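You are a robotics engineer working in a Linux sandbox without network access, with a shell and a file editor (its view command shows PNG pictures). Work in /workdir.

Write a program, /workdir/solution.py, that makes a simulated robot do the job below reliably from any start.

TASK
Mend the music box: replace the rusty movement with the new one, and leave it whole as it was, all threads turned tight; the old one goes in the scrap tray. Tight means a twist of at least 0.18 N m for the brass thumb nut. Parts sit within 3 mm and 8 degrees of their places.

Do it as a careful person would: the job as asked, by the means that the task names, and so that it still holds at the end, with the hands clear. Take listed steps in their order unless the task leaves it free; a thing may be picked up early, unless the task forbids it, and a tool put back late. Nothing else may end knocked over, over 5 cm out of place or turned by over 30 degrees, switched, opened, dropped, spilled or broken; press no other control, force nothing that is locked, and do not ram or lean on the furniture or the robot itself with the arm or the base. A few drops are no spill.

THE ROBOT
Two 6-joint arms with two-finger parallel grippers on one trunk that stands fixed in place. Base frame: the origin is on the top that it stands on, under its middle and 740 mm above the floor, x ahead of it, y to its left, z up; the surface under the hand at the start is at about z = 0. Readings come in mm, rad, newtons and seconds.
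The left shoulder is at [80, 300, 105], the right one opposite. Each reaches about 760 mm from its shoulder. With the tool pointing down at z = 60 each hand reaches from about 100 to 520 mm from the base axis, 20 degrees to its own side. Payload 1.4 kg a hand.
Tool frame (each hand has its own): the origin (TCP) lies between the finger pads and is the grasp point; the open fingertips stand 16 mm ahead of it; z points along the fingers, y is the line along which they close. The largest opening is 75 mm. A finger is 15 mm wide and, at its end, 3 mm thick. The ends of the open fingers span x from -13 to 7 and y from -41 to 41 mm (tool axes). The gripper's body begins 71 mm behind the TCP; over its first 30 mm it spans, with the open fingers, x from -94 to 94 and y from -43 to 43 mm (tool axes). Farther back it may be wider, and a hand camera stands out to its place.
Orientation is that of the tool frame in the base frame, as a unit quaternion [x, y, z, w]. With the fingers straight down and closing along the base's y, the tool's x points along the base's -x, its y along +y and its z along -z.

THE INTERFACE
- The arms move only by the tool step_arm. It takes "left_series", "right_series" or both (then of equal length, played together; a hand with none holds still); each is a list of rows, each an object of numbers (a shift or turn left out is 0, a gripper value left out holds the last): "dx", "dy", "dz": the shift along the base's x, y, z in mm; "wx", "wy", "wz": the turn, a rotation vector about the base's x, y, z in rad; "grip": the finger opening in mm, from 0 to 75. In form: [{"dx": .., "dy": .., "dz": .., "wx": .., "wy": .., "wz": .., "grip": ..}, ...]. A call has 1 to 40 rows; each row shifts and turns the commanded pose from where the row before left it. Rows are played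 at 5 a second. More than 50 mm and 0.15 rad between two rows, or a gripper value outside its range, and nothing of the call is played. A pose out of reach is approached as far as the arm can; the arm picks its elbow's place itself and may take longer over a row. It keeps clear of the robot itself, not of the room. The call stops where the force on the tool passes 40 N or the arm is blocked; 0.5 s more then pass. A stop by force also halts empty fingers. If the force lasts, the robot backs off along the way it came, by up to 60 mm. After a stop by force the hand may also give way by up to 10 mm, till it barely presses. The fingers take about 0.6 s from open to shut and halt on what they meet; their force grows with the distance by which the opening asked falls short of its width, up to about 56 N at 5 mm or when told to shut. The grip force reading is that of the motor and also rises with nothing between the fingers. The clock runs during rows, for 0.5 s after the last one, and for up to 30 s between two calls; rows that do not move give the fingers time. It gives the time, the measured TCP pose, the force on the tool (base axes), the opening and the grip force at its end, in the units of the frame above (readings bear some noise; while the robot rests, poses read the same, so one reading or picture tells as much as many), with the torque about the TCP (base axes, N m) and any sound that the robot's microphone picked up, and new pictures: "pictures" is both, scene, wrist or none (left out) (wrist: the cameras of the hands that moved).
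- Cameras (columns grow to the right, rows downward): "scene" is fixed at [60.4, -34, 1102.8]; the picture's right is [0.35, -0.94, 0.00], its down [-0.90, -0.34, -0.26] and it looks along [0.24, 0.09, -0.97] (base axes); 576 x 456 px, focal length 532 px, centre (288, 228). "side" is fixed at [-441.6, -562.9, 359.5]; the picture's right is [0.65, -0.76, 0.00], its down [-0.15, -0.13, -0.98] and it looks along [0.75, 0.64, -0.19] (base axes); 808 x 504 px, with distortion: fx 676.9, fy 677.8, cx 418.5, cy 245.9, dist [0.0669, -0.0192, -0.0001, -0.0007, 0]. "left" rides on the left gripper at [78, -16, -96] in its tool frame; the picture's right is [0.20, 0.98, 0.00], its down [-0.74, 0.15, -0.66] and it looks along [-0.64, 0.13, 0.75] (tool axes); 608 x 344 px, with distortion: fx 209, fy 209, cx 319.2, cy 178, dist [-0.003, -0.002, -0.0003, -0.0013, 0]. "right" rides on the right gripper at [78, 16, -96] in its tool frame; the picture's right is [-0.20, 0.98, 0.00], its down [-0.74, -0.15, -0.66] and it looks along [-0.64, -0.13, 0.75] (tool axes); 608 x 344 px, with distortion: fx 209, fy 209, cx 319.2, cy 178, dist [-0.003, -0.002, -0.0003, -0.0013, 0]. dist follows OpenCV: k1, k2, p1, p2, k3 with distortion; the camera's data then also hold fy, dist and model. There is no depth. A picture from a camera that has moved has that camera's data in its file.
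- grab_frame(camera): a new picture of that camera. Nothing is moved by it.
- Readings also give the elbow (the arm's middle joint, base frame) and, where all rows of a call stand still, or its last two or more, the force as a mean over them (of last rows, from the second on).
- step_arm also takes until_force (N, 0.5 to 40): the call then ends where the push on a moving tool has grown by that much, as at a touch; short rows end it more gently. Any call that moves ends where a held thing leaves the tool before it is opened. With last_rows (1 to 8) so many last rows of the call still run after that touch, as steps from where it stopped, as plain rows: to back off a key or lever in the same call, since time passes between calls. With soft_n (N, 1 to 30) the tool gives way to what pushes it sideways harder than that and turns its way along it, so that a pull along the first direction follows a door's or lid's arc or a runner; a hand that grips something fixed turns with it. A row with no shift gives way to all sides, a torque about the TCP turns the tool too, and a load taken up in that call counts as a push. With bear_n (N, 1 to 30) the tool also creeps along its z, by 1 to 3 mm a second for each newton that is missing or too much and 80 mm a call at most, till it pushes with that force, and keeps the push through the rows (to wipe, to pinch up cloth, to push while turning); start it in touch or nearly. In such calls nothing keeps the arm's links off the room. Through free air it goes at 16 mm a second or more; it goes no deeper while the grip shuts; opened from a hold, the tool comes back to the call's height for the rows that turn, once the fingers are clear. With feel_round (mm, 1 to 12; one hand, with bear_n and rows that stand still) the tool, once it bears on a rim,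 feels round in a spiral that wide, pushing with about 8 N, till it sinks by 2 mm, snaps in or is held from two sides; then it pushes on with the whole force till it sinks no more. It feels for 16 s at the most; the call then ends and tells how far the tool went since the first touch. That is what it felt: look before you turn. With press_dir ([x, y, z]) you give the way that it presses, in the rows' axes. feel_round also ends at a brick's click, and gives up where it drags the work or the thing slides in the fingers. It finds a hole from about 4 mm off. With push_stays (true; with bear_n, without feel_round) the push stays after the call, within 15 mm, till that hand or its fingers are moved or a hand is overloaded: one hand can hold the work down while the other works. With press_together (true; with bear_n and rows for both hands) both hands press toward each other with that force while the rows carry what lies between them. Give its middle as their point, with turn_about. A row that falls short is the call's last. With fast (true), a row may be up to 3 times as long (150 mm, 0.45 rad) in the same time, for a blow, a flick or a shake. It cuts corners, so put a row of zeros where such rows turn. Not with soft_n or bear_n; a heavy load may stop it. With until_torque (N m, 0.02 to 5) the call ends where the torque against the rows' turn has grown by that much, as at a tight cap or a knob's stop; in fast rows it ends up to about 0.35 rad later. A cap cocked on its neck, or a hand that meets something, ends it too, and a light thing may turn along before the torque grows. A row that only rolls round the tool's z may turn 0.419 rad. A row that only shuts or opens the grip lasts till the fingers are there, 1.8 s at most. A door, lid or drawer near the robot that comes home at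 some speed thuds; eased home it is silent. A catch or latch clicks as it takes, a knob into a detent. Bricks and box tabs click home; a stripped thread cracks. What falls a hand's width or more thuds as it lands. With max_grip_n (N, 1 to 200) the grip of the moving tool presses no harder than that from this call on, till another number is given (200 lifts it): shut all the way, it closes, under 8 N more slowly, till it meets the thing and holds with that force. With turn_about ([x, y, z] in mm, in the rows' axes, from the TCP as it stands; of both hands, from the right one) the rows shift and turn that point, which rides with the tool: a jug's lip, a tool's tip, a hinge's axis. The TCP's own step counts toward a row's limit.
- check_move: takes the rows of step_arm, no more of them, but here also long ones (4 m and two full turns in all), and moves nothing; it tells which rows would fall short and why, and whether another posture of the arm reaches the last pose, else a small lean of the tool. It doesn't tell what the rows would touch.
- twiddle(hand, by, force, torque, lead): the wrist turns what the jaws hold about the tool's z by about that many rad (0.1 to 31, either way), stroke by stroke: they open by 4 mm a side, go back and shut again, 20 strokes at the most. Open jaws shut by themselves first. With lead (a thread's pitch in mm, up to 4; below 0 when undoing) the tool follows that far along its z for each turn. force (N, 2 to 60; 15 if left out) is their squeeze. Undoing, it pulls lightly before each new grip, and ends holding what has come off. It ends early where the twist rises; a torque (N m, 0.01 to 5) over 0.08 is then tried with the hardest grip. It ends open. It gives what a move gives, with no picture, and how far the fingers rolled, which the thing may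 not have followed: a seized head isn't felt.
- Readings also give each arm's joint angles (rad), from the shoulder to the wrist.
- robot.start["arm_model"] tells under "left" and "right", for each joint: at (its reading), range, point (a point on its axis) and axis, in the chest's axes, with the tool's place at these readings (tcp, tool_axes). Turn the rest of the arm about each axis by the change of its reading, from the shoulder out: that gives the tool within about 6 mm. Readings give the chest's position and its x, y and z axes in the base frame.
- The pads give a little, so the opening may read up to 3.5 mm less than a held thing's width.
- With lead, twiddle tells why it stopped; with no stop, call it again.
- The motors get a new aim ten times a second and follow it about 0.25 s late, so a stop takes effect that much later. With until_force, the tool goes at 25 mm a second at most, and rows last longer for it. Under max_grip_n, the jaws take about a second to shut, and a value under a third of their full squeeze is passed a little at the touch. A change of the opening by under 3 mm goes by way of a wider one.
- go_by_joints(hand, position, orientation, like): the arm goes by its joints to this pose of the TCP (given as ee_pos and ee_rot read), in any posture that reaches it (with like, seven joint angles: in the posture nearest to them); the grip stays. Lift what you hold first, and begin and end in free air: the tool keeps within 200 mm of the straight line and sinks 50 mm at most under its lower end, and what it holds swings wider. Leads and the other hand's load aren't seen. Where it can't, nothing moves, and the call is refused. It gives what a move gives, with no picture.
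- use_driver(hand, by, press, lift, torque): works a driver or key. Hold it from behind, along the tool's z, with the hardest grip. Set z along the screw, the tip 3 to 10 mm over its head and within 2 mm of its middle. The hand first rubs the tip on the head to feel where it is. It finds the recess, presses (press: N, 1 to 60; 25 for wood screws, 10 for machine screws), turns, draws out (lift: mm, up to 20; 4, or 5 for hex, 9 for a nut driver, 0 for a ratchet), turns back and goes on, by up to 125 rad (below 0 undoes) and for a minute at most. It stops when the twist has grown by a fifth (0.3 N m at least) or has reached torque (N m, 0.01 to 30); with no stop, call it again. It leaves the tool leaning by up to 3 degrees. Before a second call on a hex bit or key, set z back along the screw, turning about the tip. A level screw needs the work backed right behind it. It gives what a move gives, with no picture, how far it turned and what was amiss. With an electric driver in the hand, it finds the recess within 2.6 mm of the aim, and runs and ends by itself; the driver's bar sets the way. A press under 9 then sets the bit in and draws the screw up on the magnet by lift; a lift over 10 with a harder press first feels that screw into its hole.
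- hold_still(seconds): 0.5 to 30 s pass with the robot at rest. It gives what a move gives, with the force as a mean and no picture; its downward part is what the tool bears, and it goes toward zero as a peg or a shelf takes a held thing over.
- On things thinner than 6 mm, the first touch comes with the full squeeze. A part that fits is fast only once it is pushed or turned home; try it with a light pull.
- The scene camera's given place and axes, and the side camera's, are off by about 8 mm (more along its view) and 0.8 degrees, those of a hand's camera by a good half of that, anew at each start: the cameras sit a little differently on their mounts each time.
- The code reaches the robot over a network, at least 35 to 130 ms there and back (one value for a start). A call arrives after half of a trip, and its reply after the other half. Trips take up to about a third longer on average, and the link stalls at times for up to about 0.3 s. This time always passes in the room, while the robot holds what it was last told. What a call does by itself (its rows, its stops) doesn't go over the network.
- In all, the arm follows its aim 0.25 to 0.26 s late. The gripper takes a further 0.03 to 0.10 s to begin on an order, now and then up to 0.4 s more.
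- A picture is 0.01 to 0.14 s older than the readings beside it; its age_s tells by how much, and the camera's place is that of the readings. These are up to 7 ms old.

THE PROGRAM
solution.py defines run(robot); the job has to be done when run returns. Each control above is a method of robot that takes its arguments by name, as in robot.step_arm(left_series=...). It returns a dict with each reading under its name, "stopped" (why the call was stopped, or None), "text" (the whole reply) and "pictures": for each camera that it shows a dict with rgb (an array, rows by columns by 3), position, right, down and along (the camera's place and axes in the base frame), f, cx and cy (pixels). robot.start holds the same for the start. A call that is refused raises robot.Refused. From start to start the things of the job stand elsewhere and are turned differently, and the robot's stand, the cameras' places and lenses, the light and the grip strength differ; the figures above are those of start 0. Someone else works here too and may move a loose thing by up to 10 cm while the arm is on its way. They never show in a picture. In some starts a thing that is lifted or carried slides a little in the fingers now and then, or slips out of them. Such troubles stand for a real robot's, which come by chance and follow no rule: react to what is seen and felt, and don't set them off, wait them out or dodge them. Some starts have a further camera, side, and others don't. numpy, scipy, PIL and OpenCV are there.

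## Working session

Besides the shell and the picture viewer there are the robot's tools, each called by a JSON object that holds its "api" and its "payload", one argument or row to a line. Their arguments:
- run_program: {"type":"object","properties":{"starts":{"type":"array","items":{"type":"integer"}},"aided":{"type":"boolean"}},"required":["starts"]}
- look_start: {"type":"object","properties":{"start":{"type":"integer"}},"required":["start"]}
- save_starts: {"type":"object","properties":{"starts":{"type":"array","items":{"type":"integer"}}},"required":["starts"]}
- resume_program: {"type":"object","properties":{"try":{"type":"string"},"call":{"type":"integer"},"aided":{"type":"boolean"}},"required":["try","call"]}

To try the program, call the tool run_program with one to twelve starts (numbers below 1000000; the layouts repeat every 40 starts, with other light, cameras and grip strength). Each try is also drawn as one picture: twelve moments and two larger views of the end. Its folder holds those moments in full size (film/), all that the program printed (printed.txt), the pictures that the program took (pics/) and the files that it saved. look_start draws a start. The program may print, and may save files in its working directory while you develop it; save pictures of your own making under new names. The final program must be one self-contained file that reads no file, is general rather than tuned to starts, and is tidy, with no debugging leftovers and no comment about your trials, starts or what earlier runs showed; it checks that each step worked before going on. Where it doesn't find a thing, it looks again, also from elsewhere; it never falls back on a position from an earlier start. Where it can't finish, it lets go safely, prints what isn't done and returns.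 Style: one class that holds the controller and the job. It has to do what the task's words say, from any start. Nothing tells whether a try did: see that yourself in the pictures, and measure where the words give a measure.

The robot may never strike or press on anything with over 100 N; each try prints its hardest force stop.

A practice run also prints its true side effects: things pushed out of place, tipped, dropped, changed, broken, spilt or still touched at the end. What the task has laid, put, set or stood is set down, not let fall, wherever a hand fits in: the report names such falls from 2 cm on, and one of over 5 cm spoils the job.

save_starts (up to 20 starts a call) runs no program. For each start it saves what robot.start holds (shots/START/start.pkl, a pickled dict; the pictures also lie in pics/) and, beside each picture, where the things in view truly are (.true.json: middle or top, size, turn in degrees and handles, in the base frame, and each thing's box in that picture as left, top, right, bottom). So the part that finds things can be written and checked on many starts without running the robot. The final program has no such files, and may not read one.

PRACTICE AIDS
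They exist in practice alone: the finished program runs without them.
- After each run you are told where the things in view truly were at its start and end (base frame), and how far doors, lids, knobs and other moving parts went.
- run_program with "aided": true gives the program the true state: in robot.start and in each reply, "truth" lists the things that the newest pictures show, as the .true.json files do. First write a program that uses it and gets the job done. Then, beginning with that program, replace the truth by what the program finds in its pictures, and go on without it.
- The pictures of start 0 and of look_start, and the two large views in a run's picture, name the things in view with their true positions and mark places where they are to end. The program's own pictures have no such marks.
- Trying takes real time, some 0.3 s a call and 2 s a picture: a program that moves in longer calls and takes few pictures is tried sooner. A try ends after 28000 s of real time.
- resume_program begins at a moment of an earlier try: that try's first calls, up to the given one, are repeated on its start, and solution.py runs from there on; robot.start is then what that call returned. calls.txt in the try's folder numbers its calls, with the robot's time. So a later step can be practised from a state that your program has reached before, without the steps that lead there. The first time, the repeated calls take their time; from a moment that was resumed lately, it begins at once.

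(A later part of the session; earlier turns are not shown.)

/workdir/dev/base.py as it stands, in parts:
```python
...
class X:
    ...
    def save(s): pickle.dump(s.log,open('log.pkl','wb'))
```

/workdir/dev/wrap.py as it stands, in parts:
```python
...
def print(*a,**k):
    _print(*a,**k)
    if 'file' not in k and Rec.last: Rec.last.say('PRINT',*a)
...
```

```bash
cd /workdir; sed -n 150,260p runs/041_start2005/calls.txt | awk '{printf "%s:%s:%s  ", $1,$2,substr($4,1,4)} END{print ""}'; ls runs/041_start2005/pics | grep png | sed -n 45,175p | tr '\n' ' '; sed -n 243,320p src/e_job.py
```

```text
150:361.2:step  151:362.6:step  152:365.6:step  153:366.8:step  154:370.0:step  155:371.4:step  156:374.6:step  157:375.8:step  158:379.0:step  159:380.4:step  160:383.4:step  161:384.7:step  162:387.9:step  163:389.7:step  164:392.6:step  165:393.8:step  166:397.1:step  167:398.5:step  168:401.5:step  169:402.7:step  170:405.4:step  171:406.8:step  172:408.0:step  173:410.0:step  174:411.2:step  175:411.2:grab  176:413.3:step  177:413.3:grab  178:416.1:step  179:417.5:step  180:419.9:step  181:420.0:grab  182:423.8:step  183:423.9:grab  184:427.6:step  185:427.7:grab  186:462.2:step  187:462.3:grab  188:465.4:step  189:471.0:step  190:471.1:grab  191:474.9:step  192:475.0:grab  193:479.1:step  194:479.2:grab  195:513.9:step  196:514.0:grab  197:516.8:step  198:521.8:step  199:521.9:grab  200:525.8:step  201:525.8:grab  202:529.9:step  203:530.0:grab  204:567.8:step  205:567.9:grab  206:571.0:step  207:574.2:step  208:574.3:grab  209:578.2:step  210:578.3:grab  211:582.0:step  212:582.1:grab  213:615.1:step  214:615.1:grab  215:618.4:step  216:623.8:step  217:623.9:grab  218:627.4:step  219:627.5:grab  220:631.2:step  221:631.3:grab  222:666.5:step  223:666.6:grab  224:669.3:step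  225:673.3:step  226:673.4:grab  227:676.9:step  228:677.0:grab  229:681.0:step  230:681.1:grab  231:714.5:step  232:714.6:grab  233:717.8:step  234:722.6:step  235:722.7:grab  236:726.2:step  237:726.2:grab  238:730.0:step  239:730.0:grab  240:763.4:step  241:763.5:grab  242:766.6:step  243:771.6:step  244:771.6:grab  245:775.1:step  246:775.2:grab  247:778.9:step  248:779.0:grab  249:811.4:step  250:811.5:grab  251:814.5:step  252:820.1:step  253:820.2:grab  254:824.0:step  255:824.1:grab  256:828.2:step  257:828.3:grab  258:862.3:step  259:862.4:grab  260:865.5:step  
229_right.png 232_right.png 234_right.png 236_right.png 239_right.png 242_right.png 244_right.png 246_right.png 249_right.png 252_right.png 254_right.png 256_right.png 259_right.png 262_right.png 264_right.png 266_right.png 269_right.png 272_right.png 274_right.png 276_right.png 279_right.png 282_right.png 284_right.png 286_right.png 289_right.png 292_right.png 294_right.png 296_right.png 299_right.png 302_right.png 304_right.png 306_right.png 309_right.png 312_right.png 314_right.png 316_right.png 319_right.png 322_right.png 324_right.png 326_right.png 328_right.png 332_right.png 334_right.png 336_right.png 338_right.png 342_right.png 344_right.png 346_right.png 348_right.png 351_right.png 354_right.png 356_right.png 358_right.png 361_right.png 363_right.png 365_right.png 368_right.png 371_right.png 373_right.png 375_right.png 377_right.png 380_right.png 382_right.png 385_right.png 387_right.png 390_right.png 392_right.png 394_right.png 397_right.png 400_right.png 402_right.png 404_right.png 406_right.png 409_right.png 411_right.png 413_right.png 416_right.png 419_right.png 421_right.png 423_right.png 425_right.png 428_right.png 430_right.png 432_right.png 435_right.png 438_right.png 440_right.png 442_right.png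 444_right.png 447_right.png 449_right.png 451_right.png 454_right.png 457_right.png 459_right.png 461_right.png 463_right.png 466_right.png 468_right.png 470_right.png 473_right.png 476_right.png 478_right.png 480_right.png 482_right.png 485_right.png 487_right.png 489_right.png 492_right.png 495_right.png 497_right.png 499_right.png 501_right.png 504_right.png 506_right.png 508_right.png 511_right.png 514_right.png 516_right.png 518_right.png 520_right.png 523_right.png 525_right.png 527_right.png 529_right.png 533_right.png 535_right.png 537_right.png         frame, point = self.frames[name], np.subtract(GRIPS[kind(name)][0], PADS[:3, 3])
        across = frame[1, :3] * ((1, 0, 0) if name == "cover" else (1, 1, 0))
        square = Rotation.align_vectors([(0, 1, 0)], [frame[:3, :3] @ unit(across)])[0].as_matrix()
        self.frames[name] = pose(apply(frame, point) * (1, 0, 1), square @ frame[:3, :3]) @ pose(-point)

    def take_up(self, name, goal_base):
        """Takes a part into the hand that suits it best; a flat one with the fingertips down on what it lies on."""
        if kind(name) == "nut" and self.root(name) == "board":
            return self.unscrew(name)
        hand, grasp = self.choose(name, goal_base)
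        if hand is None:
            return self.draw_out(name)
        self.failed.append((hand, self.at(name) @ grasp))
        if not self.approach(hand, name, grasp):
            self.failed.pop()
        else:
            seated = self.root(name) == "board"
            self.grip(hand, name)
            if kind(name) in FLAT:
                self.jaws(hand, self.opening(hand) + 3.3)
                depth = (inv(self.at(name)) @ self.at(hand))[2, 3] - TIP
                self.slide(hand, self.at(hand) @ pose(UP * (np.clip(depth, 0, 8) + 2)), pace=3)
                self.grip(hand, name)
            self.hold(hand, name)
            self.slide(hand, raised(self.at(hand), SEATS[name][3][0] + 5 if seated else 20), lean=0.3)
            self.loosen("case", np.multiply([0.4, 0.4, 0, 0, 0, 0.004], seated))
            self.check_grip(hand, name)

    def draw_out(self, name):
        """Draws a fallen part that can't be grasped into the open, with shut fingers on its top."""
        points = apply(self.at(name), POINTS[name])
        top = np.r_[points.mean(0)[:2], points[np.hypot(*(points - points.mean(0))[:, :2].T) < 10, 2].max(initial=0)]
        things, best = self.obstacles(self.active, [name, "mat"]), (np.inf, None, None, None)
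        for shift in [toward(yaw) * length for yaw in np.arange(16) * np.pi / 8 for length in (45, 90)]:
            room = [gap(points + shift * share, things[1:2] + things[3:]) for share in (0, 0.25, 0.5, 1)]
            tools = [pointing(top + UP * (TIP - 4) - unit(shift) * 2, yaw) for yaw in np.arange(12) * np.pi / 6]
            for hand in HANDS if min(room) > min(room[0], 5) - 2 else ():
                costs = np.add(*[self.efforts(hand, name, [pose(by) @ tool for tool in tools], shut=True) for by in (0, shift)])
                best = min(best, (costs.min() - room[-1] / 3, hand, tools[costs.argmin()], shift), key=lambda entry: entry[0])
        _, hand, tool, shift = best
        if hand is None or name not in self.astray or self.root(name) != name:
            raise RuntimeError("no hand can get at the " + name)
        self.use(hand)
        local = inv(self.at(name)) @ tool
        self.travel(hand, raised(tool, 40), 30, 0.5)
        if self.confirm(hand, name):
            self.jaws(hand, 0)
            start, end = self.at(name) @ local, pose(shift) @ self.at(name) @ local
            self.lost.add(name)
            self.astray[name] = top + shift
            self.slide(hand, raised(start, 12), start, start, end, raised(end, 30), lean=0.3)

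    def check_grip(self, hand, name):
        """Sees how the part lies in the fingers now."""
        if not self.gripping(hand, name):
            raise RuntimeError("the %s is not in the fingers" % name)
        self.look(hand)

    def release(self, hand, name, parent):
        self.jaws(hand, min(GRIPS[kind(name)][3] + 14, 75))
        self.attach(name, parent, [0.8, 0.8, 1, 0.03, 0.03, 0.001 if kind(name) in ROUND else 0.03])

    def set_down(self, hand, name, goal):
        """Lowers the part in the hand until it stands, lets go and rises."""
        self.travel(hand, raised(goal, 15) @ inv(self.frames[name]), lean=0.3)
        self.check_grip(hand, name)
        for depth in (6, 10, 14):
            self.slide(hand, raised(goal, -depth) @ inv(self.frames[name]), pace=4, lean=0.2)
            if self.at(name)[2, 3] - goal[2, 3] > 3 - depth:
                break
        self.release(hand, name, None)
        if tilt(goal) > 0.1:
            self.lost.add(name)
        else:
            self.know(name, None, upright((*self.at(name)[:2, 3], goal[2, 3]), heading(self.at(name))),
                      [np.inf, np.inf, 0.05, 0.002, 0.002, np.inf])
        self.slide(hand, raised(self.at(hand), self.above(name)), pace=10, lean=0.5)
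        if self.look(hand, name)[name] < least(name):
```

```bash
cd /workdir; cat src/c_model.py | sed -n 90,225p
```

```text
def rod(a, b, width):
    along = unit(b - a)
    axes = Rotation.align_vectors([along], [UP])[0].as_matrix()
    return moved(pose(a, axes), turned(width, width, -width / 2, np.linalg.norm(b - a) + width / 2, "mask", sides=8))


# ---------------------------------------------------------------- the things

def movement_solids(plate, steel, brass, screw):
    drum = moved(pose((0, 13.3, 9.6), turn([0, np.pi / 2, 0])), turned(6.1, 6.1, 2.4, 24.5, brass, sides=16))
    return ([block(-26, 26, -22, 22, 0, 2.7, plate), turned(12, 12, 2.7, 16.8, brass, -12.5),
             turned(5.9, 5.9, 16.8, 41.4, brass, -12.5, sides=16), turned(3, 3, 41.4, 73, steel, -12.5, sides=12), drum,
             block(2.2, 24.8, -20.2, -7.6, 2.7, 8.7, steel), block(3.3, 23.6, -7.6, 6.7, 2.7, 8.9, steel),
             block(-20.8, -3.4, 14, 21, 2.7, 12.4, "dark")]
            + [turned(2.3, 2.3, 8.7, 12, screw, x, -14.2, 12) for x in (7.5, 19.6)])


def case_solids():
    solids = [block(-38.8, 38.8, -84.8, 84.8, 0, 7, "case"), block(-32, 32, -79.5, 79.5, 7, 8, "case")]
    for s in (-1, 1):
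        solids += [block(27 * s, 32 * s, -79.5, 79.5, 8, 40, "case"), block(-27, 27, 58 * s, 79.5 * s, 8, 40, "case"),
                   turned(2.4, 2.4, 40, 58, "screw", 0, 67 * s, 10),
                   (block(23 * s, 27.2 * s, -43, 18, 8, 0, "")[0], block(26.5 * s, 27.2 * s, -43, 18, 0, 15.5, "")[1], "rail"),
                   (block(-27, 27, 27.3 * s - 12.5, 30.6 * s - 12.5, 8, 0, "")[0],
                    block(-27, 27, 30 * s - 12.5, 30.6 * s - 12.5, 0, 15.5, "")[1], "rail")]
    return solids


NUT = shape([turned(7, 7, 0, 4.7, "brass", sides=12), turned(12.8, 12.8, 4.7, 13.7, "brass"),
             turned(2.8, 2.8, -0.03, 13.73, "dark", sides=10)])
SHAPES = {
    "board": shape([block(-60, 60, -115, 115, 0, 14, "board")]
                   + [turned(3.6, 3.6, 14, 15.5, "screw", x, y, 12) for x in (-48, 48) for y in (-103, 103)]
                   + [block(40 * s, 51.8 * s, -70, 70, 14, 22.5, "fence") for s in (-1, 1)]
                   + [block(-29.7, 29.7, 86 * s, 100 * s, 14, 22.5, "fence") for s in (-1, 1)]),
    "case": shape(case_solids()),
    "rusty movement": shape(movement_solids("rust", "rust", "rust", "rust")),
    "new movement": shape(movement_solids("plate", "metal", "brass", "screw")),
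    "cover": shape([block(-29.2, 29.2, -79.3, 79.3, 0, 8, "cover")]
                   + [turned(size, size, 4, 8.03, "dark", 0, y, 12) for size, y in ((3.2, -67), (6.9, 0), (3.2, 67))]),
    "left nut": NUT,
    "right nut": NUT,
    "dish": shape([turned(26.6, 26.6, 1.2, 11.3, "metal", sides=32)], [(22.3, 6.5), (12, 12), (4, 12)]),
    "cone": shape([turned(12.1, 12.1, 0, 9.5, "pink"), turned(12.1, 3.1, 9.5, 54.3, "pink")]),
    "tray": shape([block(-65, 65, -55, 55, 0, 4, "tray")] + [block(62 * s, 65 * s, -55, 55, 4, 22, "tray") for s in (-1, 1)]
                  + [block(-62, 62, 52 * s, 55 * s, 4, 22, "tray") for s in (-1, 1)]),
    "mat": shape([block(-50, 50, -45, 45, 0, 5, "mat")]),
    "leaflet": shape([(block(-96.5, 96.5, -210, 210, 0, 0, "")[0], block(54, 56.5, -210, 210, 0, 265, "")[1], "paper")]),
}
CLOSED_BOX = shape([block(-60, 60, -115, 115, 0, 14, "board"), block(-38.8, 38.8, -84.8, 84.8, 14, 21, "case"),
                    block(-32, 32, -79.5, 79.5, 21, 54, "case"), block(-29.2, 29.2, -79.3, 79.3, 54, 62, "cover")]
                   + [block(40 * s, 51.8 * s, -70, 70, 14, 22.5, "fence") for s in (-1, 1)]
                   + [block(-29.7, 29.7, 86 * s, 100 * s, 14, 22.5, "fence") for s in (-1, 1)])
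TABLE = shape([block(-900, 900, -900, 900, -90, -15, "mask")])
FIXTURES = shape([turned(52, 52, 0, 30, "mask"), turned(30, 30, 30, 130, "mask")])

# How a part is held: the grasp point on it, the opening to come with, the squeeze, and the width that then reads.
GRIPS = {"cone": ((0, 0, 19.5), 46, 20, 23.1), "dish": ((0, 0, 20.5), 72, 25, 52.6), "nut": ((0, 0, 19.5), 40, 30, 24.7),
         "cover": ((0, 0, 20.3), 75, 30, 57.5), "movement": ((-12.5, 0, 40), 34, 35, 11.1)}
LYING = {"cone": [(1.77, 0)], "nut": [(np.pi / 2, 0), (np.pi, 0)], "movement": [(1.7, n * np.pi / 2) for n in range(4)]}
ROUND, FLAT, TAPERED = ("cone", "dish", "nut"), ("dish", "cover"), ("cone", "movement")
LEANS = (-0.5, 0.78)
PADS, TIPS = pose(UP * 11), pose(UP * TIP)

# Where a part belongs: what it sits on, its pose there, its play, and the heights at which it has to find its way in.
CASE = pose((0, 0, 14))
POCKET = upright((0, -12.5, 8), -np.pi / 2)
SEATS = {"rusty movement": ("case", POCKET, 0.7, (32, 7.5)),
         "new movement": ("case", POCKET, 0.7, (32, 7.5)),
         "cover": ("case", pose((0, 0, 40)), 0.5, (42, 19)),
         "left nut": ("case", pose((0, 67, 48)), 0.2, (11,)),
         "right nut": ("case", pose((0, -67, 48)), 0.2, (11,)),
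         "dish": ("spindle", pose((-12.5, 0, 41.5)), 0.5, (32.5,)),
         "cone": ("spindle", pose((-12.5, 0, 53.5)), 0.3, (20.5,))}
PITCH, TURNS, THREAD, TIGHT, BACK = 0.8, 6.0, 5.0, 0.3, 0.7
PROBES = [(0, 0, 0)] * 2 + [tuple(toward(angle) * 2.2) for angle in np.arange(6) * np.pi / 3]
RELAY = 6.0
MIDDLE = (260, 0, 0)

# What the fixed cameras look for: its shape, the middle and half widths of the area, and the yaws to try.
SURVEY = {"board": (CLOSED_BOX, (270, 0, 0), (220, 380), np.arange(-1.56, 1.57, 0.13)),
          "tray": (SHAPES["tray"], (280, 0, 0), (280, 420), np.arange(-1.6, 1.5, 0.2)),
          "mat": (SHAPES["mat"], (250, 0, 0), (280, 420), np.arange(-1.6, 1.5, 0.2)),
          "leaflet": (SHAPES["leaflet"], (550, 0, 0), (220, 380), np.arange(-0.6, 0.61, 0.06)),
          "new movement": (SHAPES["new movement"], (240, 0, 0), (265, 420), np.arange(16) * np.pi / 8)}

# The estimate has six numbers for each of these: joint errors, joint play, and the poses of cameras and things.
NAMES = [hand + part for hand in HANDS for part in ("", " play", " camera")] + ["scene camera", "side camera", *SHAPES]
SLOT = {name: slice(6 * n, 6 * n + 6) for n, name in enumerate(NAMES)}
SIZE = 6 * len(NAMES)
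PLAY = 0.003
SEEN = 0.22


def kind(name):
    return name.split()[-1]


def overlean(grasp):
    """By how much a grasp leans more than the hand can when it is down at the table."""
    return lean_of(grasp) - np.clip(lean_of(grasp), *LEANS)


def resting(name, grasp):
    """The tilt at which a part so held is set down: nearly upright if the hand can lean so far, else lying."""
    lean, over = lean_of(grasp), overlean(grasp)
    tips = [tip * np.sign(lean) for tip, _ in LYING.get(kind(name), []) if abs(over) > 0.55]
    return next((tip for tip in tips if LEANS[0] - 0.15 < lean - tip < LEANS[1] + 0.15), over)


def least(name):
    """The merit from which a loose thing counts as seen; the cover fits in part even when it is shifted lengthwise."""
    return SEEN * (2 if name == "cover" else 1)


def leeway(name):
    """How far a part may seem off its seat: sideways, upward, and in tilt."""
    return (2.5, 2.2, 0.022) if name == "cover" else (2.5, 4.0, 0.08)


def points_on(body):
    ends = body["ends"]
    points = np.vstack([ends[:, 0] + (ends[:, 1] - ends[:, 0]) * share for share in np.arange(0, 1, 0.05)])
    return points[np.unique(np.round(points / 7), axis=0, return_index=True)[1]]


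def stands(name, yaw, toppled):
    """The ways in which a thing may rest on the table, the first of them upright at this yaw."""
    around = yaw + np.arange(16) * np.pi / 8
    yaws = [yaw] if kind(name) in ROUND else around if kind(name) == "movement" else yaw + np.arange(-1.5, 1.6, 0.12)
    return [upright((0, 0, 0), each) for each in yaws] + [
        grounded(POINTS[name], pose(axes=Rotation.from_euler("ZYZ", (each, tip, spin)).as_matrix()))
        for tip, spin in LYING.get(kind(name), []) * toppled for each in (around if tip < 3 else [yaw])]


POINTS = {name: points_on(body) for name, body in SHAPES.items()}
```

```bash
cd /workdir; cat src/d_ctl.py
```

```text
class Mender:
    """Keeps one estimate of the arms' errors and of where everything is, and does the job by it."""

    def __init__(self, robot):
        self.robot = robot
        self.now = robot.start
        self.arms = {hand: arm_of(robot.start, hand) for hand in HANDS}
        self.feet = shape([moved(pose(arm["foot"]), solid) for arm in self.arms.values()
                           for solid in (block(-35, 35, -35, 35, 0, 130, "mask"), block(-35, 35, -100, 100, 0, 4, "mask"))])
        self.joints = {hand: self.read_joints(hand) for hand in HANDS}
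        self.aim = {hand: self.read_pose(hand) for hand in HANDS}
        self.sag = {hand: np.zeros(6) for hand in HANDS}
        self.drag = {hand: np.array([0.005, 0.007, 0.009, 0.005, 0.004, 0.005]) for hand in HANDS}
        self.state, self.cov = np.zeros(SIZE), np.zeros((SIZE, SIZE))
        self.frames, self.parent = {}, {}
        self.fixed = [camera for camera in ("scene", "side") if camera in robot.start["pictures"]]
        self.active, self.view, self.calibrated = None, None, set()
        self.unsure, self.lost, self.astray = {"new movement", "tray"}, set(), {}
        self.failed = []
        self.spindle = "rusty movement"
        self.wound = dict.fromkeys(("left nut", "right nut"), TURNS * 2 * np.pi - 0.3)
        for hand in HANDS:
            self.loosen(hand, [0.035] * 6)
            self.loosen(hand + " play", [PLAY] * 6)
        for camera, picture in robot.start["pictures"].items():
            frame = view_of(picture)["frame"]
            if camera in HANDS:
                self.enter(camera + " camera", camera, inv(self.read_pose(camera)) @ frame, [3, 3, 6] + [0.008] * 3)
            else:
                self.enter(camera + " camera", None, frame, [8, 8, 15] + [0.014] * 3)

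    # ------------------------------------------------------------ the estimate

    def read_pose(self, hand):
        return pose(self.now[hand + "_ee_pos"], Rotation.from_quat(self.now[hand + "_ee_rot"]).as_matrix())

    def read_joints(self, hand):
        read = np.array(self.now[hand + "_joint angles"])[JOINTS]
        finer = joints_for(self.arms[hand], self.read_pose(hand), read)
        return read if finer is None else finer

    def opening(self, hand):
        return float(self.now[hand + "_grip_width"])

    def take(self, reply):
        """Takes over the readings of a reply; what is known of the joints' play fades as they move."""
        self.now = reply
        for hand in HANDS:
            joints, keep = self.read_joints(hand), np.ones(SIZE)
            keep[SLOT[hand + " play"]] = np.exp(-np.abs(joints - self.joints[hand]) / 0.3)
            self.state *= keep
            self.cov = self.cov * np.outer(keep, keep) + np.diag((1 - keep ** 2) * PLAY ** 2)
            self.joints[hand] = joints
        return reply

    def offset(self, hand):
        return self.state[SLOT[hand]] + self.state[SLOT[hand + " play"]]

    def where(self, name):
        """The true pose of a hand, camera or thing, and its change with the estimate."""
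        change = np.zeros((6, SIZE))
        if name is None:
            return np.eye(4), change
        if name in HANDS:
            frame, rates, _ = forward(self.arms[name], self.joints[name] + self.offset(name))
            change[:, SLOT[name]] = change[:, SLOT[name + " play"]] = carried(pose(axes=frame[:3, :3])) @ rates
            return frame, change
        base, change = self.where(self.parent[name])
        change = carried(self.frames[name]) @ change
        change[:, SLOT[name]] += np.eye(6)
        return base @ self.frames[name], change

    def at(self, name):
        return self.where(name)[0]

    def relative(self, name, base):
        (frame, change), (origin, origin_change) = self.where(name), self.where(base)
        frame = inv(origin) @ frame
        return frame, change - carried(frame) @ origin_change

    def root(self, name):
        return name if self.parent.get(name) is None else self.root(self.parent[name])

    def held(self, hand):
        return next((name for name in SHAPES if self.parent.get(name) == hand), None)

    def loosen(self, name, spread):
        self.cov[SLOT[name], SLOT[name]] += spread if np.ndim(spread) == 2 else spread_of(spread)

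    def enter(self, name, parent, frame, spread):
        """Puts a thing into the estimate afresh."""
        self.frames[name], self.parent[name] = frame, parent
        self.cov[SLOT[name]] = self.cov[:, SLOT[name]] = 0
        self.loosen(name, spread)

    def attach(self, name, parent, spread):
        """From now on a thing rides on another, where it is now, give or take the spread."""
        self.frames[name], change = self.relative(name, parent)
        self.parent[name] = parent
        self.cov[SLOT[name]] = change @ self.cov
        self.cov[:, SLOT[name]] = self.cov @ change.T
        self.loosen(name, spread)

    def learn(self, name, base, measured, information, pull=0.0):
        """A Kalman step on the measured pose of one thing in the frame of another."""
        total = np.zeros(SIZE)
        for _ in range(2):
            frame, change = self.relative(name, base)
            gain = self.cov @ change.T @ np.linalg.inv(np.eye(6) + information @ change @ self.cov @ change.T)
            step = gain @ (pull + information @ (step_of(inv(frame) @ measured) + change @ total)) - total
            total += step
            self.state += step
            self.frames = {other: frame @ nudge(step[SLOT[other]]) for other, frame in self.frames.items()}
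        self.cov = self.cov - gain @ information @ change @ self.cov
        self.cov = (self.cov + self.cov.T) / 2

    def know(self, name, base, frame, spread, axes=np.eye(4)):
        self.learn(name, base, frame, spread_of(1 / np.array(spread), axes))

    # ------------------------------------------------------------ seeing

    def picture(self, camera):
        return view_of(self.robot.grab_frame(camera=camera)["pictures"][camera])

    def robot_shape(self, hands=HANDS):
        solids = []
        for hand in hands:
            frame, _, joints = forward(self.arms[hand], self.joints[hand] + self.offset(hand))
            chain = [self.arms[hand]["foot"], joints[1], joints[2], joints[3], joints[5]]
            solids += [rod(a, b, 42) for a, b in zip(chain, chain[1:])]
            solids.append(moved(frame, block(-110, 20, -70, 70, -140, 0, "mask")))
        return shape(solids)

    def scenery(self, camera, without=()):
        """What a camera should see, as (shape, pose in the camera); the robot comes first."""
        back = inv(self.at(camera + " camera"))
        if camera in HANDS:
            own = shape(finger_solids(self.opening(camera), "mask")), back @ self.at(camera)
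        else:
            own = self.robot_shape(), back
        return [own, (FIXTURES, back)] + [(SHAPES[name], back @ self.at(name))
                                          for name in SHAPES if name in self.frames and name not in without]

    def marks(self, camera, view, name, spacing=3.0, clear=2.0):
        return outline(view, SHAPES[name], self.relative(name, camera + " camera")[0], self.scenery(camera, [name]),
                       spacing, clear)

    def match(self, camera, view, name, doubt=0.0):
        """Fits a thing to a picture near its estimate: the pose, its evidence and its merit, or None if not in view."""
        guess, change = self.relative(name, camera + " camera")
        cov, others = change @ self.cov @ change.T + doubt, self.scenery(camera, [name])
        rough = self.marks(camera, view, name, 2.0 if kind(name) in ROUND else 5.0, 1.0)
        if len(rough["points"]) < 10:
            return None
        if name == "board":
            for rider in [other for other in ("case", "cover") if self.root(other) == name]:
                more = self.marks(camera, view, rider, 5.0, 1.0)
                more["points"] = apply(self.relative(rider, name)[0], more["points"])
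                rough = {key: np.concatenate([rough[key], more[key]], -2) for key in rough}
        return refine(view, SHAPES[name], others, guess, cov, align(view, rough, guess, cov)[0])

    def measure(self, camera, view, name, doubt=None):
        """Learns a thing's pose from a picture and gives the merit; it has shifted within a doubt if that fits far better."""
        fit = self.match(camera, view, name)
        other = None if doubt is None else self.match(camera, view, name, doubt)
        if other and other[3] > max(1.2 * (fit[3] if fit else 0) + 0.04, SEEN):
            self.loosen(name, doubt)
            fit = other
        if fit and fit[3] > SEEN:
            self.learn(name, camera + " camera", *fit[:3])
        return fit[3] if fit else 0.0

    def look(self, hand, *names):
        """Measures the box, what is on it or in the hand, and the named things, which may have shifted; gives the merits."""
        self.view, held = self.picture(hand), self.held(hand)
        self.loosen(hand + " play", [PLAY / 2] * 6)
        doubts = {name: spread_of([2.5, 2.5, 3, 0.04, 0.04, 0.04]) for name in names}
        if held:
            self.loosen(held, [0.3, 0.3, 0.3, 0.008, 0.008, 0.008])
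            doubts[held] = spread_of([3, 0.3, 5, 0.01, 0.09, 0.01], inv(PADS) @ self.frames[held])
        return {name: self.measure(hand, self.view, name, doubts.get(name)) for name in SHAPES
                if name in self.frames and (self.root(name) in ("board", hand) or name in names)}

    def bearers(self, name):
        """What a part may have fallen on."""
        return [other for other in SHAPES if other in self.frames and name in self.astray and kind(other) not in (kind(name), "nut")
                and (self.root(other) == "board" or other == "mat" or other == "tray" and name != "cone")]

    def shot(self, camera, view, name, centre):
        """A view made ready for a search for this thing."""
        frame, bearers = self.at(camera + " camera"), self.bearers(name) * (camera in HANDS)
        barred = self.scenery(camera, [name, "mat", *bearers]) + [(self.feet, inv(frame))] * (camera in HANDS)
        return ready(view, frame, np.multiply(centre, (1.0, 1, 0)), self.scenery(camera, [name]), barred,
                     self.scenery(camera, set(SHAPES) - set(bearers))[2:])

    def spot(self, camera, shots, name, body, stands, centre, reach, enough, seeds=()):
        """Looks for a thing in shots of one camera, and enters it if it shows well enough in those that have it in view."""
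        centre, under = np.multiply(centre, (1.0, 1, 0)), [self.thing(other) for other in {"mat", *self.bearers(name)} & set(self.frames)]
        fall = functools.partial(let_fall, POINTS[name], height=relief(under, centre)) if name in SEATS and max(reach) < 300 else None
        found, spin = [(0.0, None)], 0.12 * (len(stands) > 1)
        for shot in shots:
            for number, frame in enumerate([*seeds, *hunt(shot, body, stands, centre, reach, fall)]):
                perched = apply(frame, POINTS[name])[:, 2].min() > 6 or 0.1 < tilt(frame) < 1.5
                free = name in SEATS and (perched or kind(name) == "movement" and frame[2, 3] > 1)
                frame, grades = polish(shot, body, frame, spin, free)
                grades = np.array([grades] + [polish(other, body, frame, spin, free)[1] for other in shots
                                              if other is not shot and grades[0] > enough])
                score, merit = grades[:, 2] @ grades[:, :2] / max(grades[:, 2].sum(), 0.5 * len(shots))
                score *= 1.15 if number < len(seeds) else 0.9 if perched else 1
                if score > enough:
                    found.append((score * (0.3 + merit), frame))
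        frame = max(found, key=lambda entry: entry[0])[1]
        if frame is None:
            return False
        rough = name in SEATS and (tilt(frame) > 0.3 or gap(apply(frame, POINTS[name]), under) < 8)
        near, level = 3 if camera in HANDS else 5, pose(axes=frame[:3, :3])
        self.enter(name, None, frame, spread_of([300, 300, *([3, 0.07, 0.07] if rough else [0.1, 0.002, 0.002]), 1], level))
        self.know(name, camera + " camera", inv(self.at(camera + " camera")) @ frame,
                  [near, near, np.inf, np.inf, np.inf, 0.06], level)
        return True

    def survey(self, camera, view, names):
        """Looks for these things all over the table, and gives those that it didn't find."""
        missing = []
        for name in names:
            body, centre, reach, yaws = SURVEY[name]
            if not self.spot(camera, [self.shot(camera, view, name, centre)], name, body,
                             [upright((0, 0, 0), yaw) for yaw in yaws], centre, reach, 0.2 if name == "leaflet" else 0.35):
                missing.append(name)
            elif name == "board":
                self.enter("case", "board", CASE, [0.8, 0.8, 0.05, 0.001, 0.001, 0.01])
                for part in SEATS:
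                    if part != "new movement":
                        self.enter(part, *self.seat(part), self.play_of(part))
        return missing

    def calibrate(self, hand):
        """Learns where the hand's camera sits from the fingers' outline, then the arm's errors from views of the box."""
        for opening in (20, 50, 75):
            self.jaws(hand, opening)
            view, body = self.picture(hand), shape(finger_solids(self.opening(hand), "finger"))
            guess, change = self.relative(hand, hand + " camera")
            cov = change @ self.cov @ change.T
            frame = align(view, outline(view, body, guess, spacing=5), guess, cov, tries=3000)[0]
            fit = refine(view, body, (), guess, cov, frame, (4, 3, 2))
            if fit and fit[3] > SEEN:
                self.learn(hand, hand + " camera", *fit[:3])
        good = 0
        for swing, back in ((0, 130), (0.9, 60), (-0.9, 40), (0.4, 100), (-0.4, 100), (0, 200)):
            if good < 3 and self.peek(hand, self.at("board")[:3, 3], swing, back, 170):
                good += self.look(hand)["board"] > SEEN
        if good < 2:
            raise RuntimeError("the %s hand can't make out the box" % hand)
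        self.calibrated.add(hand)

    def peek(self, hand, place, swing, back, height):
        """Brings the hand to where its camera sees a place, from as near as it can. Tells whether it could."""
        for distance in sorted(range(0, 340, 20), key=lambda distance: abs(distance - back)):
            for yaw in bearing(self.arms[hand], place) + swing * np.array([1, 0.5]):
                tool = pointing(place * (1, 1, 0) - toward(yaw) * distance + UP * height, yaw)
                joints = self.reach(hand, tool, 0.3)
                if joints is not None and radius(self.arms[hand], tool[:3, 3]) > 130 and self.room(hand, [joints]) > 20:
                    self.travel(hand, tool, lean=0.3)
                    return True
        return False

    # ------------------------------------------------------------ moving

    def play(self, hand, path, grip=None, rest=0, free=False, **options):
        """Commands a path of joint angles, ahead of it by the joints' sag and drag, which free moves teach."""
        arm, size = self.arms[hand], 3 if options.get("fast") else 1
        way, last, aim, rows = np.zeros(6), self.joints[hand], self.aim[hand], []
        for joints in path:
            way, last = np.clip(way + (joints - last) / 0.003, -1, 1), joints
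            ahead = joints + self.sag[hand] + self.drag[hand] * way
            before, aim = aim, forward(arm, np.clip(ahead, *(arm["range"] + (0.005, -0.005)).T))[0]
            rows += rows_between(before, aim, size)
        rows += [dict(dx=0.0) for _ in range(rest)]
        if grip is not None:
            rows[0]["grip"] = float(grip)
        for n in range(0, len(rows), 40):
            reply = self.take(self.robot.step_arm(**{hand + "_series": rows[n:n + 40]}, **options))
            if reply["stopped"] or "out of reach" in reply["text"]:
                self.aim[hand] = self.read_pose(hand)
                if "until_torque" in options:
                    return False
                raise RuntimeError("a move ended early: %s" % (reply["stopped"] or "out of reach"))
        self.aim[hand] = aim
        if free:
            miss = np.clip(last - self.joints[hand], -0.02, 0.02) * (np.abs(way) > 0.99)
            self.sag[hand] = np.clip(self.sag[hand] + 0.6 * miss, -0.04, 0.04)
            self.drag[hand] = np.clip(self.drag[hand] + 0.12 * miss * way, 0.002, 0.03)
        return True

    def jaws(self, hand, opening, force=200):
        """Works the fingers with the command back on the arm, so that the hand doesn't creep meanwhile."""
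        before, self.aim[hand] = self.aim[hand], forward(self.arms[hand], self.joints[hand] + self.sag[hand])[0]
        rows = rows_between(before, self.aim[hand]) + [dict(grip=float(opening))]
        self.take(self.robot.step_arm(**{hand + "_series": rows}, max_grip_n=force))
        return self.opening(hand)

    def slack(self, hand, joints):
        """How far motor angles are from the end of their range, and the true angles from their stops."""
        both, limits = np.array([joints, joints + self.offset(hand)]), self.arms[hand]["range"]
        return np.minimum(both - limits[:, 0], limits[:, 1] - both).min()

    def reach(self, hand, goal, lean=0.0, margin=0.04):
        """Motor angles for a true tool pose; the fingers may lean outward by so much where the wrist needs it."""
        arm, angle = self.arms[hand], 0.0
        axis = toward(bearing(arm, goal[:3, 3]) - np.pi / 2)
        while angle <= lean:
            tool = pose((goal @ TIPS)[:3, 3], turn(axis * angle) @ goal[:3, :3]) @ inv(TIPS)
            near = np.linalg.norm(apply(tool, (-44, 0, -230)) - arm["foot"] - UP * 105) < 560
            joints = joints_for(arm, tool) if near else None
            short = 0.1 if joints is None else margin - self.slack(hand, joints - self.offset(hand))
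            if short < 0:
                return joints - self.offset(hand)
            angle += max(0.01, short / 2)
        return None

    def between(self, hand, a, b, pace=30.0):
        """Joint angles from a to b, one set for each row."""
        shift = forward(self.arms[hand], a)[0] - forward(self.arms[hand], b)[0]
        n = int(max(np.linalg.norm(shift[:3, 3]), np.abs(b - a).max() * 280) / pace) + 1
        return list(np.linspace(a, b, n + 1)[1:])

    def line(self, hand, a, b, pace, lean=0.0):
        """Joint angles along a straight line between two true poses."""
        shift, swing = b[:3, 3] - a[:3, 3], turn_of(b @ inv(a))
        n = int(max(np.linalg.norm(shift), np.linalg.norm(swing) * 200) / pace) + 1
        path = [self.reach(hand, pose(a[:3, 3] + shift * s, turn(swing * s) @ a[:3, :3]), lean, 0.015)
                for s in np.arange(1, n + 1) / n]
        if any(joints is None for joints in path):
            raise RuntimeError("a straight move is out of reach")
        return path

    def slide(self, hand, *goals, pace=6.0, lean=0.0, **options):
        """Moves straight from one true pose to the next."""
        poses = [self.at(hand), *goals]
        self.play(hand, sum((self.line(hand, a, b, pace, lean) for a, b in zip(poses, goals)), []), rest=1, **options)

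    def miss(self, hand, joints):
        """How far the fingertips are from where these motor angles would put them: sideways, in height, and turned."""
        here, goal = self.at(hand) @ TIPS, forward(self.arms[hand], joints + self.offset(hand))[0] @ TIPS
        shift = here[:3, 3] - goal[:3, 3]
        return np.array([np.hypot(*shift[:2]), abs(shift[2]), np.linalg.norm(turn_of(here @ inv(goal)))])

    def settle(self, hand, goal, within, tries=4):
        """Brings the tool onto a true pose, each time from the same side, so that friction acts alike."""
        back = np.array([0.007, -0.013, -0.015, 0.012, 0.008 * HANDS[hand], 0.012])
        want = self.line(hand, goal, goal, 1, 0.3)[0]
        for _ in range(tries):
            if (self.miss(hand, want) < (within, 2, within / 60)).all():
                break
            self.play(hand, [want + back * share for share in (1, 1, 0.6, 0.3, 0.1, 0)], rest=1, free=True)

    def thing(self, name):
        return SHAPES[name], self.at(name)

    def obstacles(self, hand, without=()):
        """All that a hand has to keep clear of: the other arm, the arms' feet and the table, then the rest."""
        other = next(name for name in HANDS if name != hand)
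        return [(body, np.eye(4)) for body in (self.robot_shape([other]), self.feet, TABLE, FIXTURES)] + [
            self.thing(name) for name in SHAPES
            if name in self.frames and self.root(name) not in (hand, *without) and name not in without]

    def room(self, hand, path, opening=75):
        """The least distance of the hand and its load from anything along a path."""
        points, name = hand_points(opening), self.held(hand)
        if name:
            points = np.vstack([points, apply(self.frames[name], POINTS[name])])
        frames = np.array([forward(self.arms[hand], joints + self.offset(hand))[0] for joints in path])
        return gap(apply(frames, points), self.obstacles(hand))

    def travel(self, hand, goal, grip=None, lean=0.0):
        """Goes up, across and down to a true pose, no higher than is needed to clear everything."""
        here, opening, best = self.at(hand), max(self.opening(hand), grip or 0), None
        if self.reach(hand, goal, lean, 0.0) is None:
            raise RuntimeError("a pose is out of reach")
        for height in np.arange(max(here[2, 3], goal[2, 3]), 280, 12):
            tops = [raised(frame, height - frame[2, 3]) for frame in (here, goal)]
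            a, b = (self.reach(hand, top, 0.7, 0.0) for top in tops)
            if a is None or b is None:
                break
            tucked = np.r_[(a[0] + b[0]) / 2, -0.25, 1.75, 1.45, 1.57, (a[5] + b[5]) / 2]
            for cost, across in ((0, self.between(hand, a, b)),
                                 (3, self.between(hand, a, tucked) + self.between(hand, tucked, b))):
                room = min(self.room(hand, across, opening), 14) - cost - height / 100
                if best is None or room > best[0]:
                    best = (room, tops, across)
            if best[0] > 13.9 - height / 100 - 0.12:
                break
        if best is None:
            raise RuntimeError("there is no way to a pose")
        _, tops, across = best
        up = self.line(hand, here, tops[0], 20, 0.7) if tops[0][2, 3] > here[2, 3] + 1 else []
        down = self.line(hand, tops[1], goal, 15, 0.7) if tops[1][2, 3] > goal[2, 3] + 1 else []
        self.play(hand, up + up[-1:] + across + across[-1:] * bool(down) + down, grip=grip, rest=1, free=True)

    def park(self, hand):
        arm = self.arms[hand]
        self.travel(hand, pointing(arm["foot"] + toward(0.9 * arm["side"]) * 240 + UP * 150, 0.9 * arm["side"]), lean=0.3)

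    def use(self, hand):
        """Gives the work to a hand: the other one gets out of its way."""
        if self.active not in (hand, None):
            self.park(self.active)
        self.active = hand
        if hand not in self.calibrated:
            self.calibrate(hand)
```

```bash
cd /workdir; python3 - <<'E'
from PIL import Image
import glob
fs=sorted(glob.glob('runs/041_start2005/pics/*_right.png'))
import re
nums=[int(re.findall(r'(\d+)_right',f)[0]) for f in fs]
print(nums[:40])
sel=[f for f,n in zip(fs,nums) if 195<=n<=226][:12]
print(sel)
W,H=608,344
im=Image.new('RGB',(W*3,H*4))
for i,f in enumerate(sel): im.paste(Image.open(f).convert('RGB'),((i%3)*W,(i//3)*H))
im.save('/tmp/m2005.png')
E
cat dev/build.sh; cat dev/sum.sh; cat dev/ev.sh; cat dev/searches.py | head -60; ls dev
```

```text
[0, 135, 138, 140, 142, 144, 147, 149, 151, 205, 207, 212, 214, 216, 219, 222, 224, 226, 229, 232, 234, 236, 239, 242, 244, 246, 249, 252, 254, 256, 259, 262, 264, 266, 269, 272, 274, 276, 279, 282]
['runs/041_start2005/pics/205_right.png', 'runs/041_start2005/pics/207_right.png', 'runs/041_start2005/pics/212_right.png', 'runs/041_start2005/pics/214_right.png', 'runs/041_start2005/pics/216_right.png', 'runs/041_start2005/pics/219_right.png', 'runs/041_start2005/pics/222_right.png', 'runs/041_start2005/pics/224_right.png', 'runs/041_start2005/pics/226_right.png']
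#!/bin/bash
# usage: build.sh "args of develop"
cd /workdir; (cat src/[a-e]_*.py dev/harness.py dev/wrap.py; echo "def run(robot): develop(robot,$1)") > solution.py; python3 -m py_compile solution.py
#!/bin/bash
# one line a run, with every setback
for d in /workdir/runs/$1*; do echo "$(basename $d): $(grep -a 'DONE' $d/trace.txt | sed 's/^ *//') $(grep -a STEP $d/trace.txt | tail -1 | sed 's/^ *//')"; cut -c1-200 $d/printed.txt | sort | uniq -c | head -8; grep -a "^[A-Za-z]*Error" $d/trace.txt | cut -c1-200; done
#!/bin/bash
d=${1:+$(ls -d /workdir/runs/$1* | head -1)}; d=${d:-$(ls -d /workdir/runs/* | tail -1)}; echo $d
awk '/^[0-9]/{n=$1} /DROPPED|RESULT|spot |choose|PRINT|FOUND|Error|STEP|OFF/{sub(/^ +/,""); print n, $0}' $d/trace.txt | sed 's/np.float64//g; s/\.0\b//g; s/  */ /g' | cut -c1-${W:-200}
# replays recorded multi-view searches with the current finder: searches.py k n [run prefixes]
exec(open('/workdir/dev/fo.py').read())
import re
TN={'cover':'pale wooden cover','dish':'silver ring dish','cone':'pink ring cone','tray':'scrap tray'}
k,N=int(sys.argv[1]),int(sys.argv[2]); only=os.environ.get('ONLY'); ev=[]
for pre in sys.argv[3:]:
  for d in sorted(glob.glob('/workdir/runs/%s*'%pre)):
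    L=open(d+'/trace.txt').read().split('\n'); last=None
    for i,l in enumerate(L):
        if l.startswith('    FOUND'):
            name=l.split('FOUND ')[1].split(' on')[0]; ns=[]; j=i-1
            while j>0 and not('max_grip_n' in L[j]):
                if ' grab_frame' in L[j]: ns.insert(0,int(L[j].split()[0]))
                j-=1
            t=L[i-1].split('truth ')[-1]; key=(name,re.sub(r'\d\.0','',t)[:22])
            if 0<len(ns)<=3 and (key!=last or os.environ.get('ALL')) and (not only or only in name): ev.append((os.path.basename(d),ns,name,eval(t))); last=key
run=None
for run_,ns,name,t in ev[k::N]:
    if run_!=run: run=run_; C=calls_by_n(run); S=read_snaps(run)
    d=[s for s in S if s[0]<=ns[-1]][-1][2]; shots=[]; t0=time.process_time()
    if name not in d.get('astray',{}): continue
    centre=d['astray'][name]
    for n in ns:
        m=revive(pickle.loads(pickle.dumps([s for s in S if s[0]<=n][-1][2]))); cam=C[n][1]['camera']; shots.append(m.shot(cam,view_of(C[n][2]['pictures'][cam]),name,centre))
    G=[]; _max=max
    def max(*a,**k):
        if 'key' in k and isinstance(a[0],list) and a[0][0][1] is None: G[:]=a[0][1:]
        return _max(*a,**k)
    r=m.find(cam,shots,name,centre,(110,110)); max=_max
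    case=[x for n in sorted(C) if n<=ns[-1] for x in (C[n][2].get('truth') or []) if x['name']=='music box case'][-1]['centre']; off=(np.array(case)-m.at('case')[:3,3])*(1,1,0)
    B=SHAPES[name]; mid=lambda f: apply(f,(B['low']+B['high'])/2)+off
    def err(f): return min([np.linalg.norm(mid(f)-x[0])+abs(np.degrees(tilt(f))-x[2])/5 for x in t] or [99])
    good=max([s for s,f in G if err(f)<15] or [0]); bad=max([(s,f) for s,f in G if err(f)>=15] or [(0,np.eye(4))],key=lambda e:e[0])
    print('OK ' if r and err(m.at(name))<15 else 'BAD',run[:3],ns[-1],name,t,'err %.0f good %.2f bad %.2f'%(err(m.at(name)),good,bad[0]),mid(bad[1]).round(),'%.0f'%np.degrees(tilt(bad[1])),'cpu %.0f'%(time.process_time()-t0),flush=True)
base.py
build.sh
buildx.sh
ctl.py
dry.py
dx.py
ev.sh
ex1.py
ex10.py
ex11.py
ex12.py
ex2.py
ex3.py
ex4.py
ex5.py
ex6.py
ex7.py
ex8.py
ex9.py
exlib.py
exp.py
f.pkl
final.sh
fo.py
g.pkl
g2.pkl
geo.py
harness.py
inhand.py
merits.py
model.py
off.py
off2.py
old
s006_140.pkl
searches.py
show.py
sub.py
sum.sh
surv.py
tr.sh
util.py
views.pkl
vis.py
wrap.py
zbias.py
```

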